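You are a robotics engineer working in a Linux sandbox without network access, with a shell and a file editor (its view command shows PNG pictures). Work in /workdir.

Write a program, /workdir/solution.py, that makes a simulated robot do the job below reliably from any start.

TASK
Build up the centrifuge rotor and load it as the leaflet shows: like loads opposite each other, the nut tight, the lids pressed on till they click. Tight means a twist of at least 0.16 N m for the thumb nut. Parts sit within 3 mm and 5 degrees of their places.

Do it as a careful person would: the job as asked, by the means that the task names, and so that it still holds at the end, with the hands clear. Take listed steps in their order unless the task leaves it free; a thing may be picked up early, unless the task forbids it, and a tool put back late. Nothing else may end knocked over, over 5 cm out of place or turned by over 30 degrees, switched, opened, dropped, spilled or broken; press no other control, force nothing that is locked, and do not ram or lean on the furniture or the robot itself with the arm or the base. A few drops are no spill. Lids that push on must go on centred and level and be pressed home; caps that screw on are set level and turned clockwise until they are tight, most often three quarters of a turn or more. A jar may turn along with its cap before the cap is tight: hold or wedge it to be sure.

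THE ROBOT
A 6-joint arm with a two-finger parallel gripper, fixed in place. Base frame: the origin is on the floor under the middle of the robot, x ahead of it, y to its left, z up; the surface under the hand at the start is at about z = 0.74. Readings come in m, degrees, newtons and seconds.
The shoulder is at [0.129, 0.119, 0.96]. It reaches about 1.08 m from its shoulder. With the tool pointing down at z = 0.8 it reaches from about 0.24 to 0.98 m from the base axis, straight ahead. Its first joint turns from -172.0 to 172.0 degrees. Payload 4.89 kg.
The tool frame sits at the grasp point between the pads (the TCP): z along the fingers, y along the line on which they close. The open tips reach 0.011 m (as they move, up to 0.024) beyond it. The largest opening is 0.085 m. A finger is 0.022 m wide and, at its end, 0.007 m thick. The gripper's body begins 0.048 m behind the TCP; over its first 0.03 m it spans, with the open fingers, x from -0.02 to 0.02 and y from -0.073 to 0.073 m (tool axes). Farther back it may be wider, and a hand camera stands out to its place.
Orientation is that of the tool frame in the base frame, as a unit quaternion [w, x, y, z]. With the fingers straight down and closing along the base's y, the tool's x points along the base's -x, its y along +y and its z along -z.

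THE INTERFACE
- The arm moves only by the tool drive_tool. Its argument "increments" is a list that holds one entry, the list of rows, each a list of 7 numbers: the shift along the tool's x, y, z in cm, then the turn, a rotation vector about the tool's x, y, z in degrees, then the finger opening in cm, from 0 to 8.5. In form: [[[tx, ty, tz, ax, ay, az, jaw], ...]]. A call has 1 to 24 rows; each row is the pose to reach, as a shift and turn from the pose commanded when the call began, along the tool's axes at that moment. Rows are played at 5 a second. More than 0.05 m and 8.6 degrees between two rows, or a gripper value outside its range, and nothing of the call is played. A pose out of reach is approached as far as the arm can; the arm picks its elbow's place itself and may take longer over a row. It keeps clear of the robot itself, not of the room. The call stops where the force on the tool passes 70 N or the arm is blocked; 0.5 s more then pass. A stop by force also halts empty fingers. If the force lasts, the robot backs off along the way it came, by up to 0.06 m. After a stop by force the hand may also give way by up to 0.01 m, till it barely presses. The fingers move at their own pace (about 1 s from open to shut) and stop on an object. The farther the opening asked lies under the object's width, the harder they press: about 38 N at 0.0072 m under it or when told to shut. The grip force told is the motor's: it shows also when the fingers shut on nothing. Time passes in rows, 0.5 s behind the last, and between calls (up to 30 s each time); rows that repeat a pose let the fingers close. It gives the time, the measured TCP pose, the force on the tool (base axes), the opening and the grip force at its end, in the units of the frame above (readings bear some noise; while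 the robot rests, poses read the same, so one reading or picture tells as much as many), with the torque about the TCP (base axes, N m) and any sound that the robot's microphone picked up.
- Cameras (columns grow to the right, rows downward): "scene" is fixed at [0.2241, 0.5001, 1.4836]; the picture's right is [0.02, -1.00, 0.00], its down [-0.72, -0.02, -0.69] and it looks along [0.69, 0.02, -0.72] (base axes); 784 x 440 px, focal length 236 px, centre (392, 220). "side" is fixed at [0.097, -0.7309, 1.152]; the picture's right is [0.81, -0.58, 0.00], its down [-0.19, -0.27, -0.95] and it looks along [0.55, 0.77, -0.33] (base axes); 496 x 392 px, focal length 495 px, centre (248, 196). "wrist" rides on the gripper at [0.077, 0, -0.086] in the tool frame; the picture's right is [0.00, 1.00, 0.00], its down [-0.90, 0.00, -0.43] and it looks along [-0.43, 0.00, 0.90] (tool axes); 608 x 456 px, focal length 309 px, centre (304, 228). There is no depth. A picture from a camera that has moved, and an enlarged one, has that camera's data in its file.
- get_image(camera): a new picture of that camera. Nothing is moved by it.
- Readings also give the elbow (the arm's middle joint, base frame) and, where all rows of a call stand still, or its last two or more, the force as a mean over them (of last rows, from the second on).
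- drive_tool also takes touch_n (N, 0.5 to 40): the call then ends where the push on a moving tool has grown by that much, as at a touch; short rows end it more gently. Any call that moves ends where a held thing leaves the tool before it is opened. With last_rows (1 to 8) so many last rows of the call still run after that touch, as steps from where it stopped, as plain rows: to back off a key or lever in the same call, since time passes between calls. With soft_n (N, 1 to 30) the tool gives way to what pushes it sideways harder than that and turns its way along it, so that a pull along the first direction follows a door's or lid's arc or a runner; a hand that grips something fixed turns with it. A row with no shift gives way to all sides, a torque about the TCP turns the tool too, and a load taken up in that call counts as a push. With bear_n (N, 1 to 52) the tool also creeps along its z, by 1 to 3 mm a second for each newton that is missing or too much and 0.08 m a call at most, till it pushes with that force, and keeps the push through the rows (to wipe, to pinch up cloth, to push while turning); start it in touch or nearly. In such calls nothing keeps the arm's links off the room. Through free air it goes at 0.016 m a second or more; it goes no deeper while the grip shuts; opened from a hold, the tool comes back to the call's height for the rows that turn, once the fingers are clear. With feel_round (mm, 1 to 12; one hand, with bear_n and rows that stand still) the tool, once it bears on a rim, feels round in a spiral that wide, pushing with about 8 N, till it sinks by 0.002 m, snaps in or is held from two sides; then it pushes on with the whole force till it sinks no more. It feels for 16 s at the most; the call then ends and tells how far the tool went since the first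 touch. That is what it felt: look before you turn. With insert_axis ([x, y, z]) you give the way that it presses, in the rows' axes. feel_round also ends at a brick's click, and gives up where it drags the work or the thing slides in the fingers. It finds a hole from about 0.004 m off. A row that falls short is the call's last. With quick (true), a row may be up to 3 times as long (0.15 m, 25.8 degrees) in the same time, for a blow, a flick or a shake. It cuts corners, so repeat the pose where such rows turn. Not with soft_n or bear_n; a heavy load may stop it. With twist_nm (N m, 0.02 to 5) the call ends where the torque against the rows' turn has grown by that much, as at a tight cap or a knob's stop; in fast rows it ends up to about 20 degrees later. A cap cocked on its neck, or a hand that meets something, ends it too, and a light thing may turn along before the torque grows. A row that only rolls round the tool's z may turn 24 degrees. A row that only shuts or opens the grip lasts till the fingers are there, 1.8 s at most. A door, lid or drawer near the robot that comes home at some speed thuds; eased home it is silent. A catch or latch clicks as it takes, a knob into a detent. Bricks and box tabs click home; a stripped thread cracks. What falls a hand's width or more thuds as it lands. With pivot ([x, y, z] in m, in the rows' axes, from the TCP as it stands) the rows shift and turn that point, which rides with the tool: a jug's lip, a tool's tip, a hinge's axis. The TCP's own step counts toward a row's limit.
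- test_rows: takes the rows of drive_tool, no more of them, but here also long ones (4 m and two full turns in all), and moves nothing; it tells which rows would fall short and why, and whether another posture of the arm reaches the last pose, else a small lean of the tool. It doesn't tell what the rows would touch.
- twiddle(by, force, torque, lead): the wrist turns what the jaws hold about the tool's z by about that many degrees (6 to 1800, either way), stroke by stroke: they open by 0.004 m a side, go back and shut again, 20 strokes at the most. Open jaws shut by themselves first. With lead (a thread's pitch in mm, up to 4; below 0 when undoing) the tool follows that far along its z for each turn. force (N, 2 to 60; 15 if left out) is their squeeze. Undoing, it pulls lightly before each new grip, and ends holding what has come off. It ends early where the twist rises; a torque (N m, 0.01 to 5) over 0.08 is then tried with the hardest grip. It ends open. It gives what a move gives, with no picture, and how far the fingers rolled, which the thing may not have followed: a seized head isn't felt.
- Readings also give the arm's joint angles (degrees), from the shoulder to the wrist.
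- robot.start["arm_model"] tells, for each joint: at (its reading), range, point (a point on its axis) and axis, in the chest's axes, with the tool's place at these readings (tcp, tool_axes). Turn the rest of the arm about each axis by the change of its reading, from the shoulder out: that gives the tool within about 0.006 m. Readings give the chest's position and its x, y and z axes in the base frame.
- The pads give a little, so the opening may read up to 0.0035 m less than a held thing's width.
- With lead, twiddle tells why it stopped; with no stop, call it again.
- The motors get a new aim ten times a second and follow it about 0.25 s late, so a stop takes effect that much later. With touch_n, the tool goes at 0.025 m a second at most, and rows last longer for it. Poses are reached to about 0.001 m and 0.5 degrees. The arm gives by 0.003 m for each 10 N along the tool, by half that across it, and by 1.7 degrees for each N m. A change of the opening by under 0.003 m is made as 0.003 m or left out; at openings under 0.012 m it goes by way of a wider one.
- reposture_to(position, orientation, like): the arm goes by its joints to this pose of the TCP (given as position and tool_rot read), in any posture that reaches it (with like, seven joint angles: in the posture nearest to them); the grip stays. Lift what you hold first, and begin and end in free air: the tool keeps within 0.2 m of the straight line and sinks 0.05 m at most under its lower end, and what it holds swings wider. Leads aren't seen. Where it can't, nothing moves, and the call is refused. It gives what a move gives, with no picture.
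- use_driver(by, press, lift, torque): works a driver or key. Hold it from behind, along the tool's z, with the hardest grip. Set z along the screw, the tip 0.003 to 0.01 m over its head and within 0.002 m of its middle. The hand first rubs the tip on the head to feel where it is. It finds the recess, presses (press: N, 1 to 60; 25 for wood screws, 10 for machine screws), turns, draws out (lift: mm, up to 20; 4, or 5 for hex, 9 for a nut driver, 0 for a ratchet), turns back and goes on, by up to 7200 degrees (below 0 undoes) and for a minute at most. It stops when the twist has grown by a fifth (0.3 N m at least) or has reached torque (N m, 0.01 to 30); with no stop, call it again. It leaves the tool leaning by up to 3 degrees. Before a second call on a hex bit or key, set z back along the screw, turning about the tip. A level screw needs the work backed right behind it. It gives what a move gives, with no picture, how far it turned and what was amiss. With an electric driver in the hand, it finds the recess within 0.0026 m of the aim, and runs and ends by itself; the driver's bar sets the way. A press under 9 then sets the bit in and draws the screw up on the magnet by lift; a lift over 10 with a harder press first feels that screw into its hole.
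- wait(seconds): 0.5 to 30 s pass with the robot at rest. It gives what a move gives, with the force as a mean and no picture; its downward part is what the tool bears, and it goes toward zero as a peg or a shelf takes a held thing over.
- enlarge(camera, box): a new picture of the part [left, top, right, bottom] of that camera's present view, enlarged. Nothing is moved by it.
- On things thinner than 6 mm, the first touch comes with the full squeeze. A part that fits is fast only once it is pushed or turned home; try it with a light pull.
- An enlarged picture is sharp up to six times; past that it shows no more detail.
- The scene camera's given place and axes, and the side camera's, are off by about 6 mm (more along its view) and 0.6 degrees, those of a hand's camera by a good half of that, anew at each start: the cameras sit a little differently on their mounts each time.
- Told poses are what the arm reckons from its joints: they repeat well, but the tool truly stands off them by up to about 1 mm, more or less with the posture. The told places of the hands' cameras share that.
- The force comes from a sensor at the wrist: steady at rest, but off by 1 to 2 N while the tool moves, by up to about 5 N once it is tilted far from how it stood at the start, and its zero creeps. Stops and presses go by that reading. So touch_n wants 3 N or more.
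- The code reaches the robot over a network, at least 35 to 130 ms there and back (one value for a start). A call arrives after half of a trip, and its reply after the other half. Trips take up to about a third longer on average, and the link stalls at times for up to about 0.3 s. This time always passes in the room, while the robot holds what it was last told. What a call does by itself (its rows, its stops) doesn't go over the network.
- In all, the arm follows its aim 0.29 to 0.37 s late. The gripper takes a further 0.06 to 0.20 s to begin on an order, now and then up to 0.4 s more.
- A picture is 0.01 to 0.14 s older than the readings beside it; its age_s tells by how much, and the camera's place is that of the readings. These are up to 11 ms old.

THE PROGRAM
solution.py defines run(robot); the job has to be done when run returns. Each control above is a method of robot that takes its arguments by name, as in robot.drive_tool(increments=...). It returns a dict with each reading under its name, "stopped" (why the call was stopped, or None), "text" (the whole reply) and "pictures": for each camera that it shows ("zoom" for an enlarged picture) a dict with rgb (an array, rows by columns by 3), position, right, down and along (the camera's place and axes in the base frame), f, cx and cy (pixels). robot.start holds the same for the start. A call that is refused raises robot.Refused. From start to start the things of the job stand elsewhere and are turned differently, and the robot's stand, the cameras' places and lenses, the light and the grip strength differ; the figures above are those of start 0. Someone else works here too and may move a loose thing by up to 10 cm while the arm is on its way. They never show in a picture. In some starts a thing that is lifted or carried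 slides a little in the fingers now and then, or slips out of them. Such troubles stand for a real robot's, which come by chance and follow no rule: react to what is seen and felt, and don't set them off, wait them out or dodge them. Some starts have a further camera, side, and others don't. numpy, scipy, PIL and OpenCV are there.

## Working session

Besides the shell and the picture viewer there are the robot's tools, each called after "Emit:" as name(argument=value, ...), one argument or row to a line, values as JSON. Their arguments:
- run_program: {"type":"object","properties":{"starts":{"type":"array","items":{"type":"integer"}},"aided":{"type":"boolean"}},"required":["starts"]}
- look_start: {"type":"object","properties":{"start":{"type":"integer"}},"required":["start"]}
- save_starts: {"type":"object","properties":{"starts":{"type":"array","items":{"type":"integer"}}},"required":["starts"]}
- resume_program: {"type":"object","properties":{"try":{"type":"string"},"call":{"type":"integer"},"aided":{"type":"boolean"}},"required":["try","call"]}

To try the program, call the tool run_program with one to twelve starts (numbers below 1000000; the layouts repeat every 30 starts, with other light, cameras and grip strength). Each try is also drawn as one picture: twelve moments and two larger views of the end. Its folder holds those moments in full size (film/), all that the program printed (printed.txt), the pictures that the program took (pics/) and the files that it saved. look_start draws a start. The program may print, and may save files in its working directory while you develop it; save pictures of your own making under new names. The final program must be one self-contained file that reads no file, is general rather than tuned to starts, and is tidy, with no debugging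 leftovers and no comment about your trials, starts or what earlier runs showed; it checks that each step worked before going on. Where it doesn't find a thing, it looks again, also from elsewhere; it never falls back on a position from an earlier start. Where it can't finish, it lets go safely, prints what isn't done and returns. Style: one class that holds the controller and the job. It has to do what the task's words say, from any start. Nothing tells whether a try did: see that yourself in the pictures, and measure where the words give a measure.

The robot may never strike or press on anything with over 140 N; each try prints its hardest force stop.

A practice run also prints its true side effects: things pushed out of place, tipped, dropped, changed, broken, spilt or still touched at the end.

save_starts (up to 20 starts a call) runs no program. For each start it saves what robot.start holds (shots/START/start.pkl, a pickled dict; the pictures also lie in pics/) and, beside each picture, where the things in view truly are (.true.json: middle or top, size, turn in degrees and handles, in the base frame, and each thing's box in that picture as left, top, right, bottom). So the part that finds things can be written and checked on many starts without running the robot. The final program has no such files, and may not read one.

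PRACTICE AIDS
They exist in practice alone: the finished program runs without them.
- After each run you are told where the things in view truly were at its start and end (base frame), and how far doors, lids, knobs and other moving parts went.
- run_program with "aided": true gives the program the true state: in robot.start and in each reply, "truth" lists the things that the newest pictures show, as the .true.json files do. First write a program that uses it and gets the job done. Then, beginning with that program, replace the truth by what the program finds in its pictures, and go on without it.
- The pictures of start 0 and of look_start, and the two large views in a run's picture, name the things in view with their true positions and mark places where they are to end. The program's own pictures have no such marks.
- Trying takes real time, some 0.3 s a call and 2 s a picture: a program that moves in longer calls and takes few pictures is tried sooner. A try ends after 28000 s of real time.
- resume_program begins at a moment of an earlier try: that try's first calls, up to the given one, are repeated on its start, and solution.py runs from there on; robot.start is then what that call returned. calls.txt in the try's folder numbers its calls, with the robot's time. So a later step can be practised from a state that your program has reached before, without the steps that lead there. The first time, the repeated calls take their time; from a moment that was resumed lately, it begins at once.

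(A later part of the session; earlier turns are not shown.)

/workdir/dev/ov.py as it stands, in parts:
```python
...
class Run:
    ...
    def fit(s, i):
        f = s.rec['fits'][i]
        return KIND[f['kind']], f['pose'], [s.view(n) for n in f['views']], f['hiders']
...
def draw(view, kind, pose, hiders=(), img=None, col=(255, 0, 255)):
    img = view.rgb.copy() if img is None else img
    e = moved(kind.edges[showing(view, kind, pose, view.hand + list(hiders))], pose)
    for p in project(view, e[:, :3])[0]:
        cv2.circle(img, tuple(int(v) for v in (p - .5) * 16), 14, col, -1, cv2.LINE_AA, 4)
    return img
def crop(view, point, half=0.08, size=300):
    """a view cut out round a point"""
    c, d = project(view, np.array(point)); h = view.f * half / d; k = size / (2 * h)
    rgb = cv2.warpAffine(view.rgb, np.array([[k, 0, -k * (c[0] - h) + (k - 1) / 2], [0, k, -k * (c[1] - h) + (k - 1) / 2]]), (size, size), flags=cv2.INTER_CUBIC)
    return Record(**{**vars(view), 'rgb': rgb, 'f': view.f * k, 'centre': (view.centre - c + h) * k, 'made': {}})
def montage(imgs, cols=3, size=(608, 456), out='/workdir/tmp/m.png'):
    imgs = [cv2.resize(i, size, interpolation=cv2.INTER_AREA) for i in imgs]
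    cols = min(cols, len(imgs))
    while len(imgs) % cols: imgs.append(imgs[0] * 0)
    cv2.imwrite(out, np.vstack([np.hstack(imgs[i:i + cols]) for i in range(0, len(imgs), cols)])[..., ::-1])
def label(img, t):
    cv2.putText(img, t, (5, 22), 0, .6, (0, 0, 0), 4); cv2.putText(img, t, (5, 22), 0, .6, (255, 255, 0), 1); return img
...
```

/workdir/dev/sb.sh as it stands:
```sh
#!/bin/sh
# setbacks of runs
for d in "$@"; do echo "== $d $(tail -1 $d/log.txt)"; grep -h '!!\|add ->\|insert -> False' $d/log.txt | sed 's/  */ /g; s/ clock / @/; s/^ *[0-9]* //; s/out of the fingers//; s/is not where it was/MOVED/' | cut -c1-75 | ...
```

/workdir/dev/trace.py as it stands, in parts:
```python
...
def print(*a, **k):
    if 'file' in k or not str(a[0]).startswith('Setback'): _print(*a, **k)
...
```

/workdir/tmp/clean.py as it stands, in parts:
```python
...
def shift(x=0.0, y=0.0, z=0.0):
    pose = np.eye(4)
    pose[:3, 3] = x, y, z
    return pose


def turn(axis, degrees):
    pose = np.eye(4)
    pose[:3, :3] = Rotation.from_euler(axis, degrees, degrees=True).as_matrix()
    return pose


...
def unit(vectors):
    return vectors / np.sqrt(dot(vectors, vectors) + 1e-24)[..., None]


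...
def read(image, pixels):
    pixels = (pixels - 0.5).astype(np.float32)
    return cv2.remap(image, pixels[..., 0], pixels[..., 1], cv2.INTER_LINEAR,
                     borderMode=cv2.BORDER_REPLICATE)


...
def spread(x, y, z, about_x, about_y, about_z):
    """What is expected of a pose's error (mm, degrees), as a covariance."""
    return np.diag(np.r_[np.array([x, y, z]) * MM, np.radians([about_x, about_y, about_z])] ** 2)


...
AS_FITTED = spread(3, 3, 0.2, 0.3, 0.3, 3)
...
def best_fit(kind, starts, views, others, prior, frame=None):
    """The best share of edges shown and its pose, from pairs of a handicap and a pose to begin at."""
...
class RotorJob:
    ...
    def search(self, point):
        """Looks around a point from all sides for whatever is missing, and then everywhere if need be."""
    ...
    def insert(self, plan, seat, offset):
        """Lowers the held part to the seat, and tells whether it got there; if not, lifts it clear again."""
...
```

```bash
cd /workdir; W=1500 sh dev/sb.sh runs/033_*; for d in runs/033_*; do echo $(grep -c "'snap'" $d/log.txt) $(grep -h "tighten ->" $d/log.txt); done; cat > tmp/ends.py <<'E'
import sys,glob
from PIL import Image
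ds=sorted(d for a in sys.argv[1:] for d in glob.glob('/workdir/runs/'+a))
W=Image.new('RGB',(4*480,((len(ds)+3)//4)*400))
for i,d in enumerate(ds):
    fs=sorted(glob.glob(d+'/pics/*_zoom.png'),key=lambda f:int(f.split('/')[-1].split('_')[0]))
    im=Image.open(d+'/film.png').crop((693,600,1226,1000)).resize((480,360),Image.LANCZOS)
    W.paste(im,(480*(i%4),400*(i//4)))
W.save('/workdir/tmp/m.png')
E
python3 tmp/ends.py '033_*'
```

```text
== runs/033_start128 1831  611  END clock 1168.0 cpu 143 rss 558 MB
513 insert -> False left 30.8;

== runs/033_start129 1752  625  END clock 1139.4 cpu 129 rss 551 MB
102 !! travel the nut slipped  @161.4;116 add -> nut[598.0 290.3 0.0|1 t0.0] q0.81 r0.19;

== runs/033_start130 1894  655  END clock 1208.4 cpu 210 rss 572 MB
178 !! take the bucket did not come between the fingers @428.7;192 add -> bucket[556.4 297.6 -0.0|88 t0.0] q0.57 r0.32;476 insert -> False left 30.2;495 !! take the lid MOVED @903.3;510 add -> lid[694.6 -276.8 23.6|-102 t92.6] q0.51 r0.29;

== runs/033_start131 1754  594  END clock 1082.8 cpu 159 rss 588 MB
496 insert -> False left 30.1;

== runs/033_start132 1907  642  END clock 1218.0 cpu 176 rss 558 MB
544 !! take the lid MOVED @1033.7;558 add -> lid[574.4 -66.6 -0.0|57 t0.0] q0.56 r0.45;

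== runs/033_start133 1801  635  END clock 1167.3 cpu 176 rss 581 MB
80 !! take the rotor did not come between the fingers @130.5;94 add -> rotor[584.9 529.1 -0.0|8 t0.0] q0.58 r1.35;202 !! travel the bucket slipped  @473.2;216 add -> bucket[522.0 405.1 -0.0|124 t0.0] q0.46 r0.22;

== runs/033_start134 1824  657  END clock 1210.5 cpu 203 rss 562 MB
436 !! take the lid MOVED @803.0;450 add -> lid[517.1 -368.4 23.6|-7 t92.6] q0.57 r0.33;540 !! take the lid MOVED @1004.3;554 add -> lid[848.6 -341.8 23.6|-165 t92.6] q0.57 r0.35;

4 661 124 tighten -> q0.89 [478.8 134.3 81.5|-0 t0.1]
4 643 148 tighten -> q0.86 [480.8 293.5 82.4|-0 t0.0]
4 611 123 tighten -> q0.86 [643.1 133.4 81.8|0 t0.0]
4 648 123 tighten -> q0.86 [543.9 129.0 82.4|0 t0.0]
4 604 124 tighten -> q0.87 [586.4 330.8 83.0|-0 t0.1]
4 687 148 tighten -> q0.84 [535.5 198.7 83.2|-0 t0.1]
4 587 123 tighten -> q0.85 [679.4 88.9 82.7|-0 t0.1]
```

View /workdir/tmp/m.png

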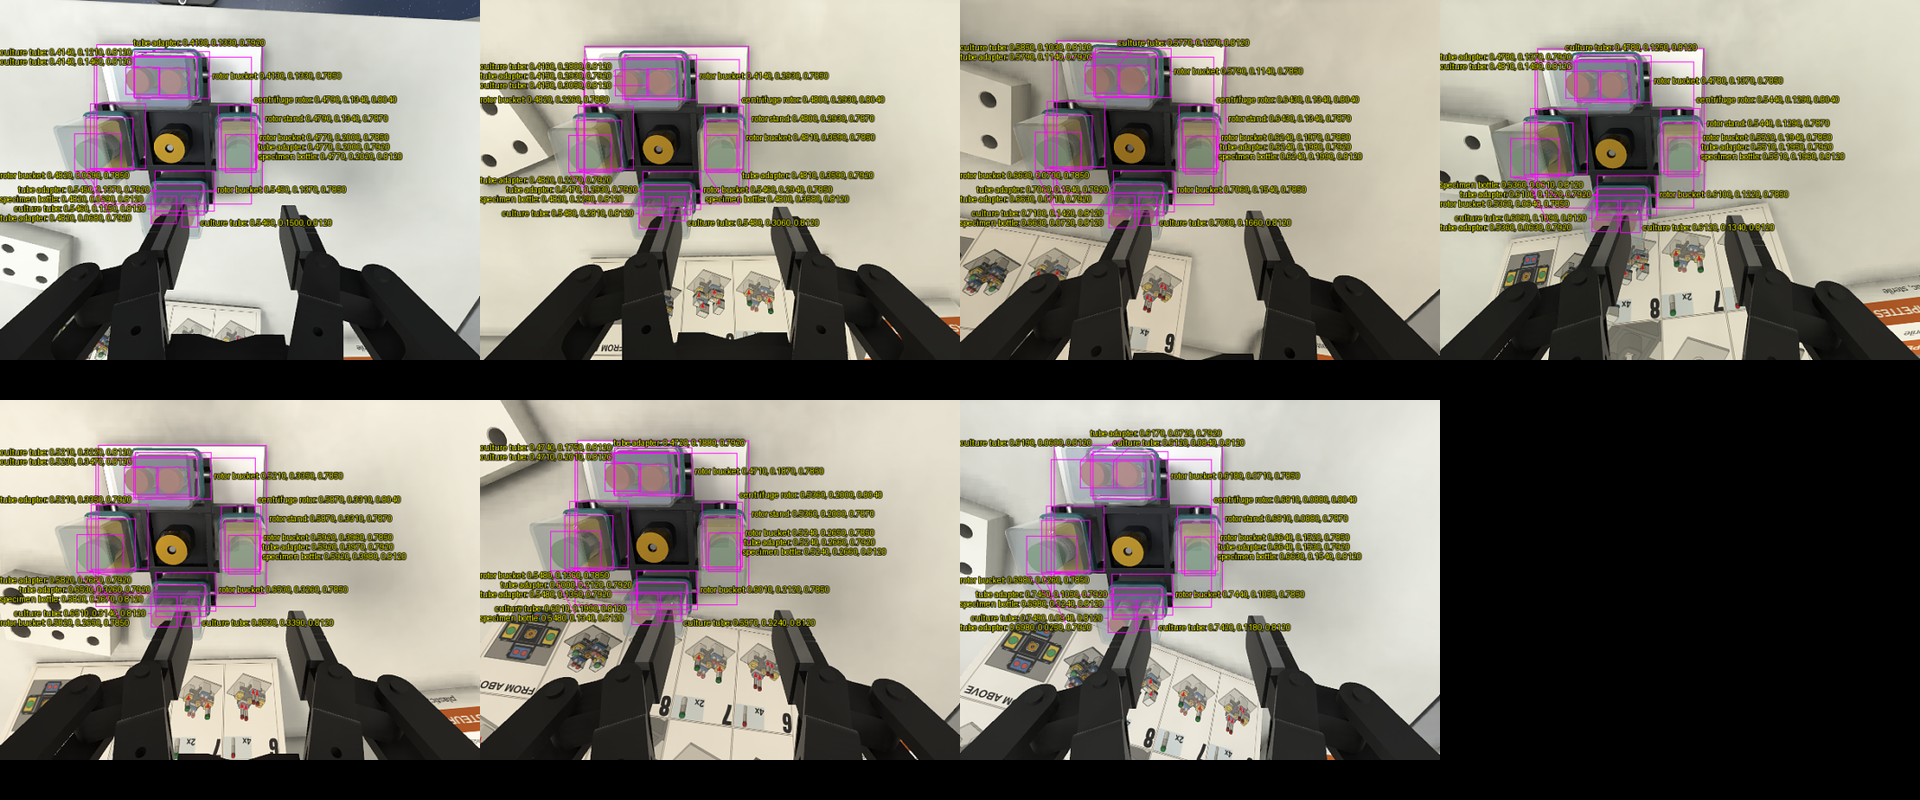

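```bash
cd /workdir; cat dev/ov.py; grep -n "AS_FITTED =\|AS_TUMBLED =\|AS_LYING =\|ON_TABLE =\|AS_HELD =\|def spread" -A1 dev/p*.py; sed -n '/^def fit/,/^def support/p' dev/p3_view.py
```

```text
"""ov.py RUN fit# | vN ... : overlay montage of recorded fits -> tmp/m.png"""
import os, sys, pickle, glob, time, cv2, numpy as np
sys.path.insert(0, '/workdir/tmp')
import clean
from clean import *
KIND = {k.name: k for k in KINDS}
class _U(pickle.Unpickler):
    def persistent_load(s, n): return KIND[n]
def P(T): return '[%.1f %.1f %.1f|%.0f t%.1f]' % (*(T[:3, 3] * 1e3 - [0, 0, 740]), heading(T[:, 0]), np.degrees(np.arccos(np.clip(T[2, 2], -1, 1))))
class Fake:
    Refused = KeyError
    def test_rows(s, **k): return {}
class Run:
    def __init__(s, name):
        s.dir = glob.glob('/workdir/runs/%s' % name)[0]
        s.rec = pickle.load(open(s.dir + '/rec.pkl', 'rb'))
        s.files = [f for f in sorted(glob.glob(s.dir + '/pics/*.png'), key=lambda f: int(f.split('/')[-1].split('_')[0])) if not f.split('/')[-1].startswith('000_')]
        s.meta = {v['n']: v for v in s.rec['views']}
        s.files = s.files[len(s.files) - len(s.meta):]
        s.mount = s.rec['views'][-1]['mount']
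    def view(s, n):
        m = s.meta[n]; rgb = cv2.imread(s.files[n])[..., ::-1].copy()
        return Record(n=n, rgb=rgb, f=m['f'], centre=m['centre'], tool=m['tool'], pose=m['tool'] @ s.mount, width=m['width'],
                      hand=placed(hand_blocks(m['width'])[:-3], m['tool']), made={}, white=m['white'])
    def fit(s, i):
        f = s.rec['fits'][i]
        return KIND[f['kind']], f['pose'], [s.view(n) for n in f['views']], f['hiders']
    def job(s, tag):
        state, room = _U(open('%s/snap/%s.pkl' % (s.dir, tag), 'rb')).load()
        job = RotorJob.__new__(RotorJob); job.blocked = []; job.searched = None; job.shoved = np.zeros(3); vars(job).update(state); job.robot = Fake()
        job.room = np.load('%s/snap/%s' % (s.dir, room)).astype(float)
        c = '%s/snap/c%s' % (s.dir, room); job.clutter = np.load(c).astype(float) if os.path.exists(c) else np.repeat(np.argwhere(job.room == 0) * ROOM_CELL + ROOM_LOW, 4, 0)
        return job
    def revise(s, call):
        r = next(r for r in s.rec['revise'] if r['call'] == call); views = [s.view(n) for n in r['views']]
        for v, w in zip(views, r['white']): v.white = w
        return s.job('r%d' % call), views, r['low'], r['high']
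def draw(view, kind, pose, hiders=(), img=None, col=(255, 0, 255)):
    img = view.rgb.copy() if img is None else img
    e = moved(kind.edges[showing(view, kind, pose, view.hand + list(hiders))], pose)
    for p in project(view, e[:, :3])[0]:
        cv2.circle(img, tuple(int(v) for v in (p - .5) * 16), 14, col, -1, cv2.LINE_AA, 4)
    return img
def crop(view, point, half=0.08, size=300):
    """a view cut out round a point"""
    c, d = project(view, np.array(point)); h = view.f * half / d; k = size / (2 * h)
    rgb = cv2.warpAffine(view.rgb, np.array([[k, 0, -k * (c[0] - h) + (k - 1) / 2], [0, k, -k * (c[1] - h) + (k - 1) / 2]]), (size, size), flags=cv2.INTER_CUBIC)
    return Record(**{**vars(view), 'rgb': rgb, 'f': view.f * k, 'centre': (view.centre - c + h) * k, 'made': {}})
def montage(imgs, cols=3, size=(608, 456), out='/workdir/tmp/m.png'):
    imgs = [cv2.resize(i, size, interpolation=cv2.INTER_AREA) for i in imgs]
    cols = min(cols, len(imgs))
    while len(imgs) % cols: imgs.append(imgs[0] * 0)
    cv2.imwrite(out, np.vstack([np.hstack(imgs[i:i + cols]) for i in range(0, len(imgs), cols)])[..., ::-1])
def label(img, t):
    cv2.putText(img, t, (5, 22), 0, .6, (0, 0, 0), 4); cv2.putText(img, t, (5, 22), 0, .6, (255, 255, 0), 1); return img
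if __name__ == '__main__':
    r = Run(sys.argv[1]); imgs = []
    for a in sys.argv[2:]:
        if a[0] == 'v':
            imgs.append(label(r.view(int(a[1:])).rgb, a)); continue
        kind, pose, views, hiders = r.fit(int(a))
        for v in views[:4]: imgs.append(label(draw(v, kind, pose, hiders), '#%s v%d' % (a, v.n)))
    montage(imgs, 2 if len(imgs) == 4 else 3, (480, 360))
dev/p5_find.py:84:def spread(x, y, z, about_x, about_y, about_z):
dev/p5_find.py-85-    """What is expected of a pose's error (mm, degrees), as a covariance."""
--
dev/p5_find.py:89:ON_TABLE = spread(20, 20, 0.01, 0.01, 0.01, 30)
dev/p5_find.py:90:AS_LYING = spread(8, 8, 0.2, 0.3, 0.3, 15)
dev/p5_find.py:91:AS_TUMBLED = spread(8, 8, 5, 10, 10, 15)
dev/p5_find.py:92:AS_FITTED = spread(3, 3, 0.2, 0.3, 0.3, 3)
dev/p5_find.py:93:AS_HELD = spread(0.5, 0.5, 0.5, 1.0, 0.3, 1.0)
dev/p5_find.py-94-CHANCE = 0.2                               # the share of edges that clutter shows anyway
```

```bash
cd /workdir; sed -n 60,260p dev/p5_find.py
```

```text
    edges = moved(kind.edges[showing(view, kind, pose, view.hand + others)], pose)
    if len(edges) < 12:
        return None
    pixels, across, offset, strength, scale = match_edges(view, edges, reach)
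    local = carry(inverse(view.pose), edges[:, :3])
    pull = np.c_[across, -(across * local[:, :2]).sum(1) / local[:, 2]] @ view.pose[:3, :3].T
    miss = offset * scale
    length = edges[:, 14] * np.linalg.norm(np.cross(edges[:, 3:6], unit(edges[:, :3] - view.pose[:3, 3])), axis=1)
    weight = strength * length / max(0.02, length.sum() / 6) / (1 + (miss / np.maximum(reach / 2, scale)) ** 2) ** 2
    blur = np.hypot(0.4 * MM, 0.8 * scale)
    return Record(points=edges[:, :3], pixels=pixels, across=across, painted=edges[:, 13] > 0, length=length,
                  pull=pull, miss=miss, weight=4 * weight / blur ** 2, scale=scale, blur=blur,
                  met=strength * np.exp(-(miss / blur) ** 2))


def distinct_length(found):
    """The length that each sample stands for, shared out where several edges fall on one line."""
    apart = (found.pixels[:, None] - found.pixels) * found.scale[:, None, None]
    across = dot(apart, found.across[:, None])
    along = np.sqrt(np.abs(dot(apart, apart) - across ** 2))
    near = np.exp(-(across / (2 * found.blur[:, None])) ** 2) * np.maximum(0, 1 - along / 0.006)
    return found.length / np.maximum(1, near @ found.length / 0.006)


def spread(x, y, z, about_x, about_y, about_z):
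    """What is expected of a pose's error (mm, degrees), as a covariance."""
    return np.diag(np.r_[np.array([x, y, z]) * MM, np.radians([about_x, about_y, about_z])] ** 2)


ON_TABLE = spread(20, 20, 0.01, 0.01, 0.01, 30)
AS_LYING = spread(8, 8, 0.2, 0.3, 0.3, 15)
AS_TUMBLED = spread(8, 8, 5, 10, 10, 15)
AS_FITTED = spread(3, 3, 0.2, 0.3, 0.3, 3)
AS_HELD = spread(0.5, 0.5, 0.5, 1.0, 0.3, 1.0)
CHANCE = 0.2                               # the share of edges that clutter shows anyway


def fit(kind, pose, views, others, prior=ON_TABLE, frame=None, reaches=(4, 3, 2, 1.2, 0.8)):
    """The pose near the given one at which the kind's edges best meet those in the views."""
    frame = shift(*middle_of(kind, pose)) if frame is None else frame
    local, six, firmness = inverse(frame) @ pose, np.zeros(6), np.linalg.inv(prior)
    for reach in reaches:
        matrix, vector = firmness.copy(), -firmness @ six
        for found in filter(None, (misfit(view, kind, pose, reach * MM, others) for view in views)):
            pull = found.pull @ frame[:3, :3]
            rows = np.c_[pull, np.cross(carry(inverse(frame), found.points), pull)]
            matrix += rows.T @ (rows * found.weight[:, None])
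            vector += rows.T @ (found.weight * found.miss)
        six = as_six(nudge(np.linalg.solve(matrix, vector)) @ nudge(six))
        pose = frame @ nudge(six) @ local
    return pose


def support(kind, pose, views, others, coloured=False):
    """How well the views bear out the kind at this pose.

    Gives the share of its edges that they show, less if asked and the colour is wrong, the
    length of these edges, and a rating that grows with both.
    """
    met = total = shown = painted = count = 1e-9
    for view in views:
        found = misfit(view, kind, pose, 1.0 * MM, others)
        if found:
            length = distinct_length(found)
            met, total, count = met + found.met @ length, total + length.sum(), count + 1
            if coloured:
                shown += read(tint(view, kind.paint), found.pixels[None])[0] / 255 @ (found.painted * length)
                painted += found.painted @ length
    met *= np.clip(shown / (0.35 * painted), kind.clear, 1)
    return Record(kind=kind, pose=pose, share=met / (total + 0.001), length=total + 0.001,
                  rating=(met - CHANCE * total) / np.sqrt(count))


def best_fit(kind, starts, views, others, prior, frame=None):
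    """The best share of edges shown and its pose, from pairs of a handicap and a pose to begin at."""
    best, rank, usual = None, -1, None
    for handicap, start in starts:
        if rank < 0.95 - 5 * handicap:
            found = support(kind, fit(kind, start, views, others, prior, frame), views, others)
            usual = usual or found.length
            value = CHANCE + (found.share - CHANCE) * min(found.length / usual, 1.5) - handicap
            if value > rank:
                best, rank = found, value
    return best.share, best.pose


def middle_of(kind, pose):
    return carry(pose, [0, 0, kind.height / 2])


def end_for_end(kind, pose):
    """A part's pose with its top where its foot is."""
    middle = middle_of(kind, pose)
    if abs(pose[2, 2]) < 0.5:
        return shift(*middle) @ turn('z', 180) @ shift(*-middle) @ pose
    return pose @ shift(z=kind.height) @ turn('x', 180)


CELL, RISE = 0.003, 0.005


def patch_of(views, low, high):
    """The part of the table between two corners, as these views show it."""
    size = tuple(int(count) for count in (np.array(high) - low) / CELL)
    return Record(views=views, low=np.array(low), size=size, maps={})


def level_map(patch, storey, name):
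    """The mean of the views' edge runs, or of a colour, at a height over a patch of the table."""
    if (storey, name) not in patch.maps:
        grid = np.r_[patch.low, TABLE + storey * RISE], [CELL, 0, 0], [0, CELL, 0], patch.size
        total = np.zeros(patch.size[::-1] + (1 + (name == 'runs'),), np.float32)
        for view in patch.views:
            image = edge_runs(view) if name == 'runs' else unhidden(view) if name == 'free' else tint(view, name)
            cv2.accumulate(warped(view, image, *grid), total)
        layers = cv2.split(total)
        if name != 'free':
            count = level_map(patch, storey, 'free')[0] + 80
            layers = [layer * (255 if name == 'runs' else 1) / count for layer in layers]
        patch.maps[storey, name] = layers
    return patch.maps[storey, name]


def guesses(patch, kind, rest):
    """Scores and poses, the likeliest first, for a kind that rests on the patch in the given way."""
    above = Record(pose=shift(z=3) @ turn('x', 180), f=100, centre=np.array([50, 50]), rgb=np.zeros((100, 100)))
    edges = moved(kind.edges[showing(above, kind, rest)], rest)
    edges = edges[np.unique(np.round(edges[:, :3] / (kind.radius / 5 + MM)), axis=0, return_index=True)[1]]
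    painted = edges[edges[:, 13] > 0]
    painted = painted[::len(painted) // 12 + 1]
    span = (kind.period or 1) if abs(rest[2, 2]) > 0.9 else 360
    extent = np.hypot(edges[:, 0], edges[:, 1]).max()
    pad = int(extent / CELL) + 2
    height, width = patch.size[1] - 2 * pad, patch.size[0] - 2 * pad

    def window(edge, name):
        col, row = np.round(edge[:2] / CELL).astype(int) + pad
        return [layer[row:row + height, col:col + width] for layer in level_map(patch, round(edge[2] / RISE), name)]

    best, best_yaw, score, colour = np.zeros((4, height, width), np.float32)
    for yaw in np.linspace(0, span, int(np.radians(span) * extent / 0.006) + 1, endpoint=False):
        score[:] = colour[:] = 0
        for edge in moved(edges, turn('z', yaw)):
            angle = 2 * np.arctan2(edge[3], -edge[4])
            for layer, factor in zip(window(edge, 'runs'), (np.cos(angle), np.sin(angle))):
                cv2.scaleAdd(layer, factor / len(edges), score, score)
        for edge in moved(painted, turn('z', yaw)):
            cv2.scaleAdd(window(edge, kind.paint)[0], 1 / (0.6 * len(painted)), colour, colour)
        score *= np.clip(colour, kind.clear, 1, out=colour)
        best_yaw[score > best] = yaw
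        np.maximum(best, score, out=best)
    peaks = np.argwhere((best == cv2.dilate(best, np.ones((7, 7)))) & (best > 0.1))
    for row, col in sorted(peaks.tolist(), key=lambda peak: -best[tuple(peak)])[:60]:
        x, y = patch.low + (np.array([col, row]) + pad) * CELL
        yield best[row, col], shift(x, y, TABLE) @ turn('z', best_yaw[row, col]) @ rest


def raised_points(one, other):
    """Points above the table that two views from side by side both show clearly."""
    base = other.pose[:3, 3] - one.pose[:3, 3]
    right = unit(base)
    down = unit(np.cross(right, UP))
    ahead, f, size = np.cross(right, down), 260, (760, 480)
    corner = ahead - (size[0] * right + size[1] * down) / (2 * f)
    greys, frees = ([warped(view, image(view), view.pose[:3, 3] + corner, right / f, down / f, size)
                     for view in (one, other)]
                    for image in (lambda view: cv2.cvtColor(view.rgb, cv2.COLOR_RGB2GRAY), unhidden))
    least = int(f * np.linalg.norm(base) / (one.pose[2, 3] - TABLE + 0.9))
    matcher = cv2.StereoBM_create(80, 11)
    matcher.setMinDisparity(least)
    matcher.setTextureThreshold(900)
    matcher.setUniquenessRatio(25)
    matcher.setDisp12MaxDiff(1)
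    matcher.setSpeckleWindowSize(60)
    matcher.setSpeckleRange(12)
    disparity = matcher.compute(*greys) / 16
    frees = [cv2.erode(free, np.ones((15, 15))) > 200 for free in frees]
    rows, cols = np.nonzero((disparity > least) & frees[0])
    disparity = disparity[rows, cols]
    points = one.pose[:3, 3] + ((corner + (cols[:, None] * right + rows[:, None] * down) / f)
                                * (f * np.linalg.norm(base) / disparity)[:, None])
    return points[frees[1][rows, cols - disparity.astype(int)] & (points[:, 2] > TABLE + 0.025)]


def solids(things):
    return [piece for thing in things for piece in placed(thing.kind.solid, thing.pose)]


def hulls(things):
    return [piece for thing in things for piece in placed(thing.kind.hull, thing.pose)]


def skin(kind, pose):
    return carry(pose, kind.edges[kind.skin, :3])


def clearance(kind, pose, things):
    """The room between a part at this pose and the things; below zero if they overlap."""
    def body(kind, pose):
        return np.vstack([skin(kind, pose), *[where[:3, 3] for where, _ in placed(kind.hull, pose)]])
```

```bash
cd /workdir; cat > tmp/tilt.py <<'E'
import sys; sys.path.insert(0,'dev')
from ov import *
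imgs=[]
for d in sorted(x for a in sys.argv[1:] for x in glob.glob('/workdir/runs/'+a)):
    r=Run(d.split('/')[-1]); out=[]
    rot=[f for f in r.rec['fits'] if f['kind']=='nut'][-1]['pose'][:3,3]
    for i,f in enumerate(r.rec['fits']):
        if f['kind']=='lid' and np.allclose(f['prior'],AS_FITTED):
            kind,pose,views,hiders=r.fit(i)
            pivot=pose@shift(z=-0.0105)
            prior=spread(1.5,1.5,0.5,4,0.5,1.5)
            st=[(0,pivot@turn('x',a)@shift(z=0.0105)) for a in np.arange(-8,8.1,1)]
            q,p=best_fit(kind,st,views,hiders,prior)
            o=unit((p[:3,3]-rot)*[1,1,0])
            out.append('%5.1f (q%.2f was %.2f)'%(np.degrees(np.arcsin(p[:3,2]@o)),q,f['score']))
            if abs(p[:3,2]@o)>.045: imgs.append(label(draw(views[0],kind,p,hiders),d[-3:]+out[-1]))
    print(d[-12:],*out,flush=True)
if imgs: montage(imgs[:6])
E
python3 tmp/tilt.py '033_*' '032_*'
```

```text
032_start121   0.0 (q0.58 was 0.57)   0.2 (q0.52 was 0.47)   1.2 (q0.61 was 0.39)  -1.9 (q0.58 was 0.41)
032_start122  -2.9 (q0.58 was 0.47)   0.2 (q0.54 was 0.54)  -0.9 (q0.55 was 0.46)   0.7 (q0.56 was 0.50)
032_start123   0.3 (q0.65 was 0.63)  -1.9 (q0.60 was 0.44)  -2.8 (q0.67 was 0.48)   0.9 (q0.67 was 0.56)
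032_start124  -2.5 (q0.60 was 0.46)   0.2 (q0.58 was 0.56)  -2.1 (q0.60 was 0.48)   0.3 (q0.60 was 0.59)
032_start125   0.3 (q0.67 was 0.64)   1.9 (q0.56 was 0.41)   0.4 (q0.63 was 0.59)  -0.4 (q0.55 was 0.52)
032_start126   2.4 (q0.64 was 0.54)  -2.4 (q0.61 was 0.47)  -1.0 (q0.60 was 0.50)   0.9 (q0.64 was 0.53)
032_start127  -0.3 (q0.64 was 0.62)   0.1 (q0.60 was 0.60)  -0.5 (q0.63 was 0.60)  -2.8 (q0.57 was 0.39)
033_start128  -0.1 (q0.67 was 0.67)   0.2 (q0.63 was 0.61)   0.8 (q0.63 was 0.49)  -0.1 (q0.53 was 0.51)
033_start129   0.0 (q0.65 was 0.63)   0.4 (q0.59 was 0.57)  -2.7 (q0.62 was 0.47)  -2.4 (q0.64 was 0.49)
033_start130  -2.4 (q0.62 was 0.47)  -0.0 (q0.59 was 0.58)  -2.7 (q0.61 was 0.42)   1.3 (q0.65 was 0.45)
033_start131  -0.0 (q0.61 was 0.60)   0.4 (q0.61 was 0.58)   1.5 (q0.64 was 0.46)   2.5 (q0.62 was 0.49)
033_start132  -0.5 (q0.67 was 0.60)  -1.9 (q0.64 was 0.48)  -0.9 (q0.58 was 0.51)   2.8 (q0.65 was 0.50)
033_start133  -1.2 (q0.64 was 0.50)  -2.2 (q0.48 was 0.38)  -0.2 (q0.48 was 0.45)   0.5 (q0.58 was 0.56)
033_start134   2.3 (q0.65 was 0.53)   0.3 (q0.62 was 0.60)   2.8 (q0.68 was 0.52)   1.5 (q0.66 was 0.53)
```

```bash
cd /workdir; cat dev/p1_geom.py dev/p3_view.py; sed -n 1,60p dev/p5_find.py; sed -n '260,$p' dev/p5_find.py; cat dev/build.sh
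```

```text
import collections
import contextlib
import functools
import itertools
from types import SimpleNamespace as Record

import cv2
import numpy as np
from scipy import ndimage, optimize
from scipy.spatial.transform import Rotation

MM = 0.001
TABLE = 0.74
WIDEST = 0.085
UP = np.array([0.0, 0.0, 1.0])


# ---------------------------------------------------------------- poses (4 x 4 matrices, metres)

def shift(x=0.0, y=0.0, z=0.0):
    pose = np.eye(4)
    pose[:3, 3] = x, y, z
    return pose


def turn(axis, degrees):
    pose = np.eye(4)
    pose[:3, :3] = Rotation.from_euler(axis, degrees, degrees=True).as_matrix()
    return pose


def nudge(six):
    """The pose of a shift and a rotation vector."""
    pose = shift(*six[:3])
    pose[:3, :3] = Rotation.from_rotvec(six[3:]).as_matrix()
    return pose


def as_six(pose):
    return np.r_[pose[:3, 3], Rotation.from_matrix(pose[:3, :3]).as_rotvec()]


def inverse(pose):
    back = np.eye(4)
    back[:3, :3] = pose[:3, :3].T
    back[:3, 3] = -pose[:3, :3].T @ pose[:3, 3]
    return back


def carry(pose, points):
    return np.asarray(points) @ pose[:3, :3].T + pose[:3, 3]


def dot(one, other):
    return np.einsum('...i,...i->...', one, other)


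def unit(vectors):
    return vectors / np.sqrt(dot(vectors, vectors) + 1e-24)[..., None]


def heading(vector):
    return np.degrees(np.arctan2(vector[1], vector[0]))


def level(pose):
    """The pose without its tilt."""
    return shift(*pose[:3, 3]) @ turn('z', heading(pose[:, 0]))


def wrap(degrees, period=360.0):
    return (degrees + period / 2) % period - period / 2


# ---------------------------------------------------------------- shapes (given in millimetres)

def ring(z, half_x, half_y=None, radius=None, facets=6):
    """A level rectangle with rounded corners, or a circle if only half_x is given."""
    if half_y is None:
        angle = np.arange(32) * np.pi / 16
        return np.c_[half_x * np.cos(angle), half_x * np.sin(angle), np.full(32, z)]
    points = []
    for k, (sx, sy) in enumerate([(1, 1), (-1, 1), (-1, -1), (1, -1)]):
        for angle in (k + np.linspace(0, 1, facets + 1)) * np.pi / 2:
            points.append([sx * (half_x - radius) + radius * np.cos(angle),
                           sy * (half_y - radius) + radius * np.sin(angle), z])
    return np.array(points)


def loft(rings, pose=np.eye(4), spacing=2.0, skip=(), painted=True):
    """Samples the edges of a surface that runs through the rings, but for the rings in skip.

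    Each row holds a point, the edge's direction, the normals of the two faces that meet there,
    whether the edge is sharp (the others only show as outline), whether it has the part's colour,
    and the length that the sample stands for.
    """
    rings = np.array(rings, float) * MM
    following = np.roll(rings, -1, axis=1)
    sides = unit(np.cross(following[:-1] - rings[:-1], rings[1:] - rings[:-1]))
    caps = np.broadcast_to(UP, sides[:1].shape)
    faces = np.concatenate([-caps, sides, caps])
    rows = []

    def sample(start, end, one, other):
        length = np.linalg.norm(end - start)
        count = int(length / (spacing * MM) + 0.63) or 1
        for t in (np.arange(count) + 0.5) / count:
            rows.append([*(start + t * (end - start)), *((end - start) / length),
                         *one, *other, one @ other < 0.9, painted, length / count])

    for k, i in np.ndindex(rings.shape[:2]):
        if k not in skip:
            sample(rings[k, i], following[k, i], faces[k, i], faces[k + 1, i])
        if k < len(sides) and np.linalg.norm(rings[k + 1, i] - rings[k, i]) > 2.6 * MM:
            sample(rings[k, i], rings[k + 1, i], sides[k, i - 1], sides[k, i])
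    return moved(np.array(rows), pose)


def moved(edges, pose):
    edges = edges.copy()
    edges[:, :12] = (edges[:, :12].reshape(-1, 4, 3) @ pose[:3, :3].T).reshape(-1, 12)
    edges[:, :3] += pose[:3, 3]
    return edges


def block(x, y, z, pose=np.eye(4)):
    """A box as its pose and half sizes; each extent is a (low, high) pair or a half size."""
    low, high = np.array([e if np.ndim(e) else (-e, e) for e in (x, y, z)], float).T * MM
    return pose @ shift(*(low + high) / 2), (high - low) / 2


def placed(blocks, pose):
    return [(pose @ where, half) for where, half in blocks]


def behind(points, eye, blocks, grow=-0.3 * MM):
    """Which points the blocks hide from the eye."""
    if not blocks or not len(points):
        return np.zeros(len(points), bool)
    poses, halves = (np.array(column) for column in zip(*blocks))
    sights, offsets = unit(points - eye), poses[:, :3, 3] - eye
    middle = unit(sights.mean(0))
    spans = np.arcsin(np.minimum(np.linalg.norm(halves + 2 * MM, axis=1) / np.linalg.norm(offsets, axis=1), 1))
    near = np.arccos(np.clip(unit(offsets) @ middle, -1, 1)) < spans + np.arccos((sights @ middle).min() - 1e-9)
    enter, leave = np.zeros((near.sum(), 1)), np.ones((near.sum(), 1))
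    for axes, half in zip(poses[near, :3, :3].T, halves[near].T + grow):
        way = axes.T @ (points - eye).T + 1e-12
        centre, half = dot(axes.T, offsets[near])[:, None] / way, half[:, None] / np.abs(way)
        enter, leave = np.maximum(enter, centre - half), np.minimum(leave, centre + half)
    return (enter < leave).any(0)


def gap(points, blocks, far=0.05):
    """The least distance from the points to the blocks, up to far; below zero if inside."""
    least = far
    low, high = points.min(0), points.max(0)
    for pose, half in blocks:
        if np.linalg.norm(np.clip(pose[:3, 3], low, high) - pose[:3, 3]) < np.linalg.norm(half) + least:
            x, y, z = np.abs(pose[:3, :3].T @ (points - pose[:3, 3]).T) - half[:, None]
            outside = np.sqrt(sum(np.maximum(e, 0) ** 2 for e in (x, y, z)))
            least = min(least, (outside + np.minimum(np.maximum(np.maximum(x, y), z), 0)).min())
    return least

# ---------------------------------------------------------------- pictures

def camera_pose(picture):
    pose = shift(*picture['position'])
    pose[:3, :3] = Rotation.from_matrix(np.c_[picture['right'], picture['down'], picture['along']]).as_matrix()
    return pose


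def project(view, points):
    local = carry(inverse(view.pose), points)
    depth = np.maximum(local[..., 2], 1e-3)
    return view.f * local[..., :2] / depth[..., None] + view.centre, depth


def rays(view, pixels):
    flat = (np.asarray(pixels, float) - view.centre) / view.f
    return np.concatenate([flat, np.ones(flat.shape[:-1] + (1,))], -1) @ view.pose[:3, :3].T


def softened(view, sigma):
    grade = max(-1, int(round(2 * np.log2(sigma))))
    if grade not in view.made:
        view.made[grade] = cv2.GaussianBlur(view.rgb * np.uint16(64), (0, 0), 2 ** (grade / 2))
    return view.made[grade]


def read(image, pixels):
    pixels = (pixels - 0.5).astype(np.float32)
    return cv2.remap(image, pixels[..., 0], pixels[..., 1], cv2.INTER_LINEAR,
                     borderMode=cv2.BORDER_REPLICATE)


def in_frame(view, pixels, margin=3):
    return ((pixels > margin) & (pixels < np.array(view.rgb.shape[1::-1]) - margin)).all(-1)


def showing(view, shape, pose, others=()):
    """Indices of the shape's edge samples that the view should show."""
    edges = shape.edges
    middle, depth = project(view, carry(pose, [0, 0, shape.height / 2]))
    if not in_frame(view, middle, -2 * view.f * np.hypot(shape.radius, shape.height / 2) / depth):
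        return np.zeros(0, int)
    eye = carry(inverse(pose), view.pose[:3, 3])
    sight = unit(eye - edges[:, :3])
    one, other = dot(sight, edges[:, 6:9]), dot(sight, edges[:, 9:12])
    outline = one * other < 0
    crease = (edges[:, 12] > 0) & (np.minimum(one, other) > 0)
    end_on = np.abs(dot(sight, edges[:, 3:6])) > 0.97
    index = np.flatnonzero((outline | crease) & ~end_on)
    index = index[in_frame(view, project(view, carry(pose, edges[index, :3]))[0])]
    index = index[~behind(edges[index, :3], eye, shape.solid)]
    return index[~behind(carry(pose, edges[index, :3]), view.pose[:3, 3], others, 0.7 * MM)]


def match_edges(view, edges, reach):
    """Looks across each edge sample, as far as reach (m), for a step in the picture.

    Gives the pixels, their normals, the step's offset along them, its weight, and the
    metres to a pixel.
    """
    pixels, depth = project(view, edges[:, :3])
    along = unit(project(view, edges[:, :3] + 1e-4 * edges[:, 3:6])[0] - pixels)
    across = along[:, ::-1] * [1, -1]
    scale = depth / view.f
    span = max(reach / np.median(scale), 2.0)
    step = max(span / 7, 0.6)
    offsets = np.arange(-10, 11) * step
    image = softened(view, max(0.8 * step, 0.8))
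    line = pixels[:, None] + offsets[:, None] * across[:, None]
    tracks = [read(image, line + k * 2 * step * along[:, None]) * (1.8 / view.white.mean()) for k in (-1, 0, 1)]
    profile = sum(tracks) / 3
    change, drift = profile[:, 2:] - profile[:, :-2], (tracks[2] - tracks[0])[:, 2:-2]
    slope = np.sqrt(dot(change, change))
    faint = 1.5 + np.percentile(slope, 25)
    before, middle, after = slope[:, :-2], slope[:, 1:-1], slope[:, 2:]
    peak = (middle >= before) & (middle > after)
    place = offsets[2:-2] + step * 0.5 * (before - after) / np.minimum(before - 2 * middle + after, -1e-6)
    strength = peak * middle ** 2 / (middle ** 2 + faint ** 2 + 1.5 * dot(drift, drift))
    best = (strength * middle ** 0.3 * np.exp(-np.minimum((place / span) ** 2, 9))).argmax(1)
    rows = np.arange(len(best))
    weight = strength[rows, best]
    return pixels, across, np.where(weight > 0, place[rows, best], span), weight, scale



# ---------------------------------------------------------------- fitting shapes to pictures

HUES = {'red': (0, 20, 0.4), 'yellow': (45, 19, 0.45), 'green': (135, 27, 0.33),
        'teal': (186, 20, 0.2), 'blue': (222, 17, 0.4)}


def tint(view, paint):
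    """Where a view shows one of the parts' colours, as 0 or 255."""
    if paint not in view.made:
        balanced = cv2.GaussianBlur(view.rgb, (0, 0), 0.7) / view.white.astype(np.float32)
        hue, sat, value = cv2.split(cv2.cvtColor(balanced, cv2.COLOR_RGB2HSV))
        masks = {name: (np.abs((hue + 180 - middle) % 360 - 180) < half) & (sat > least) & (value > 0.16)
                 for name, (middle, half, least) in HUES.items()}
        masks['black'] = (value < 0.36) & ((sat < 0.35) | (value < 0.16))
        masks['plain'] = (value > 0.3) & (sat < 0.2)
        for name, mask in masks.items():
            view.made[name] = cv2.dilate(mask * np.uint8(255), np.ones((3, 3))) & unhidden(view)
    return view.made[paint]


def unhidden(view):
    """Where the hand leaves the view free, as 0 or 255."""
    if 'free' not in view.made:
        rows, cols = view.rgb.shape[:2]
        eye, pixels = view.pose[:3, 3], np.mgrid[4:cols:8, 4:rows:8].T
        hidden = behind(eye + rays(view, pixels).reshape(-1, 3), eye, view.hand, 2 * MM)
        view.made['free'] = cv2.resize(~hidden.reshape(pixels.shape[:2]) * np.uint8(255), (cols, rows))
    return view.made['free']


def edge_runs(view):
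    """How the edges in a view run if they are level, as the cosine and sine of twice the angle."""
    if 'runs' not in view.made:
        rows, cols = view.rgb.shape[:2]
        picture = cv2.GaussianBlur(view.rgb.astype(np.float32), (0, 0), 0.7)
        u, v = ((np.arange(n, dtype=np.float32) + 0.5 - float(c)) / float(view.f)
                for n, c in zip((cols, rows), view.centre))
        du, dv = cv2.Sobel(picture, -1, 1, 0), cv2.Sobel(picture, -1, 0, 1)
        dx, dy = (du * (a - c * u[None, :, None]) + dv * (b - c * v[:, None, None])
                  for a, b, c in view.pose[:2, :3].tolist())
        runs = cv2.merge([np.einsum('ijk,ijk->ij', a, b) for a, b in ((dx + dy, dx - dy), (dx, 2 * dy))])
        runs /= (np.einsum('ijk,ijk->ij', dx, dx) + np.einsum('ijk,ijk->ij', dy, dy)
                 + float(0.2 * view.white.mean()) ** 2)[..., None]
        runs = cv2.GaussianBlur(runs, (0, 0), 1.6 * MM * view.f / (view.pose[2, 3] - TABLE))
        view.made['runs'] = runs * (unhidden(view) > 0)[..., None]
    return view.made['runs']


def warped(view, image, origin, right, down, size):
    """An image of the view, laid on the plane grid with this origin and these steps."""
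    lens = np.array([[view.f, 0, view.centre[0] - 0.5], [0, view.f, view.centre[1] - 0.5], [0, 0, 1]])
    matrix = lens @ view.pose[:3, :3].T @ np.c_[right, down, origin - view.pose[:3, 3]]
    return cv2.warpPerspective(image, matrix, size, flags=cv2.INTER_LINEAR | cv2.WARP_INVERSE_MAP)


def misfit(view, kind, pose, reach, others):
    """For each edge sample in view: its point, the way it is pulled, how far, and the weight."""
    edges = moved(kind.edges[showing(view, kind, pose, view.hand + others)], pose)

    def racked(kind, pose, other):
        return other is RACK and not kind.period and pose[2, 2] > 0.9

    near = [thing for thing in things
            if np.linalg.norm(thing.pose[:2, 3] - pose[:2, 3]) < thing.kind.radius + kind.radius + 0.13
            and not racked(kind, pose, thing.kind) and not racked(thing.kind, thing.pose, kind)]
    return min([gap(body(kind, pose), hulls(near)),
                *[gap(body(thing.kind, thing.pose), placed(kind.hull, pose)) for thing in near]])


def as_laid_out(kind):
    """How a kind is most likely found: lids on their side, tubes in the rack, all else upright."""
    return [shift(z=0.005)] if kind is TUBE else [kind.rests[kind is LID]]


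def lying_flat(kind):
    return kind.rests + as_laid_out(kind) * (kind is TUBE)


def tumbled(kind):
    """The ways in which a part that fell may lie: flat or leaning, on the table or on other things."""
    if not kind.grips:
        return []
    leaning = [grounded(kind.edges, turn('x', tip) @ turn('z', spin)) for tip in range(15, 180, 15)
               for spin in np.linspace(0, kind.period, int(kind.period / 22 * np.sin(np.radians(tip))) + 1, False)]
    return [shift(z=z * MM) @ rest for z in (0, 12, 30, 50, 70, 90, 110) for rest in kind.rests + leaning]


def stuck_above(seat, place):
    """The poses in which a part may have got stuck on its way down to a seat at this place."""
    centre = shift(z=seat.kind.height / 2)
    tips = [np.eye(4)] + [turn(axis, sign * tip) for axis in 'xy' for sign in (1, -1) for tip in (15, 30, 45, 60)]
    return [place @ shift(z=rise) @ centre @ tip @ inverse(centre)
            for rise in np.arange(0.008, seat.entry + 0.02, 0.01) for tip in tips]


def camera_mount(mount, views, marks):
    """The hand camera's place in the tool frame on which the views agree about the marks' tops.

    Gives the mount and the typical disagreement that is left (m).
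    """
    tops = np.array([carry(mark.pose, [0, 0, mark.kind.height]) for mark in marks])
    sightings = []
    for view, (k, mark) in itertools.product(views, enumerate(marks)):
        others = solids(other for other in marks if other is not mark)
        shown = len(showing(view, mark.kind, mark.pose, view.hand + others))
        if shown > 0.8 * len(showing(view, mark.kind, mark.pose)) > 30:
            prior = spread(30, 30, 12, 1, 1, 10)
            pose = fit(mark.kind, mark.pose, [view], others, prior, reaches=(8, 6, 4, 3, 2, 1.2))
            if support(mark.kind, pose, [view], others, True).share > 0.4:
                top = carry(inverse(view.pose), carry(pose, [0, 0, mark.kind.height]))
                sightings.append((inverse(view.tool), k, top[:2] / top[2]))
    if len(sightings) < 12:
        return mount, np.inf
    backs, index, seen = (np.array(column) for column in zip(*sightings))

    def misses(x):
        points = np.c_[tops[:, :2] + x[6:].reshape(-1, 2) * MM, tops[:, 2], np.ones(len(tops))][index]
        local = np.einsum('nij,nj->ni', inverse(mount @ nudge(x[:6] * MM)) @ backs, points)
        return np.r_[((local[:, :2] / local[:, 2:3] - seen) / 0.001).ravel(), x[:6] / 10]

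    best = optimize.least_squares(misses, np.zeros(6 + 2 * len(marks)), loss='soft_l1')
    return mount @ nudge(best.x[:6] * MM), np.median(np.abs(best.fun)) * 0.001
cd /workdir; cat dev/p1_geom.py dev/p2_kinds.py dev/p3_view.py dev/p4_arm.py dev/p5_find.py dev/p6_job.py > tmp/clean.py
if [ "$1" = final ]; then cp tmp/clean.py solution.py; else cat tmp/clean.py dev/trace.py > solution.py; fi
python -m pyflakes solution.py 2>/dev/null; python -c "import ast;ast.parse(open('solution.py').read())"; wc -l tmp/clean.py
```

```bash
cd /workdir; python3 - <<'E'
import re,ast
for f in ['p2_kinds','p3_view','p4_arm','p5_find','p6_job']:
    s=open('dev/%s.py'%f).read().strip('\n'); open('dev/%s.py'%f,'w').write('\n\n'+s+'\n')
s=open('dev/p1_geom.py').read().strip('\n'); open('dev/p1_geom.py','w').write(s+'\n')
E
sh dev/build.sh; python3 - <<'E'
import re,ast,collections
s=open('/workdir/tmp/clean.py').read()
print('long',[i+1 for i,l in enumerate(s.split('\n')) if len(l)>120], 'triple blank',len(re.findall(r'\n{4,}',s)), 'trailing',len(re.findall(r' +\n',s)))
t=ast.parse(s); names=collections.Counter(re.findall(r'\w+',s))
print('unused',[n.name for n in ast.walk(t) if isinstance(n,ast.FunctionDef) and names[n.name]<2],[n.id for n in ast.walk(t) if isinstance(n,ast.Name) and isinstance(n.ctx,ast.Store) and names[n.id]<2])
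for fn in ast.walk(t):
    if isinstance(fn,ast.FunctionDef):
        st={n.id for n in ast.walk(fn) if isinstance(n,ast.Name) and isinstance(n.ctx,ast.Store)}|{a.arg for a in fn.args.args}
        ld={n.id for n in ast.walk(fn) if isinstance(n,ast.Name) and isinstance(n.ctx,ast.Load)}
        if st-ld-{'_'}: print(fn.name,st-ld-{'_'})
print([l for l in s.split('\n') if re.search(r'\b(trial|debug|earlier run|start \d|TODO|open\()',l)])
E
head -c 600 tmp/clean.py
```

```text
1648 tmp/clean.py
long [] triple blank 0 trailing 0
unused ['__init__'] []
raised {'self'}
[]
import collections
import contextlib
import functools
import itertools
from types import SimpleNamespace as Record

import cv2
import numpy as np
from scipy import ndimage, optimize
from scipy.spatial.transform import Rotation

MM = 0.001
TABLE = 0.74
WIDEST = 0.085
UP = np.array([0.0, 0.0, 1.0])


# ---------------------------------------------------------------- poses (4 x 4 matrices, metres)

def shift(x=0.0, y=0.0, z=0.0):
    pose = np.eye(4)
    pose[:3, 3] = x, y, z
    return pose


def turn(axis, degrees):
    pose = np.eye(4)
    pose[:3, :3] = Rotation.from_euler(axis, degrees, degr
```

```bash
cd /workdir; python3 - <<'E'
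s=open('dev/p1_geom.py').read()
doc='''"""Builds up a centrifuge rotor and loads it.

The hand camera surveys the table, and edge models of the parts are fitted to its pictures. Each part is then
taken, measured in the fingers, lowered into its seat by touch and checked there. A part that is not where it
was, or that slips, is searched for and taken anew; one that lies awkwardly is first set down another way up.
"""
'''
open('dev/p1_geom.py','w').write(doc+s)
E
sh dev/build.sh; cp tmp/clean.py old/clean_034.py
```

```text
1654 tmp/clean.py
```

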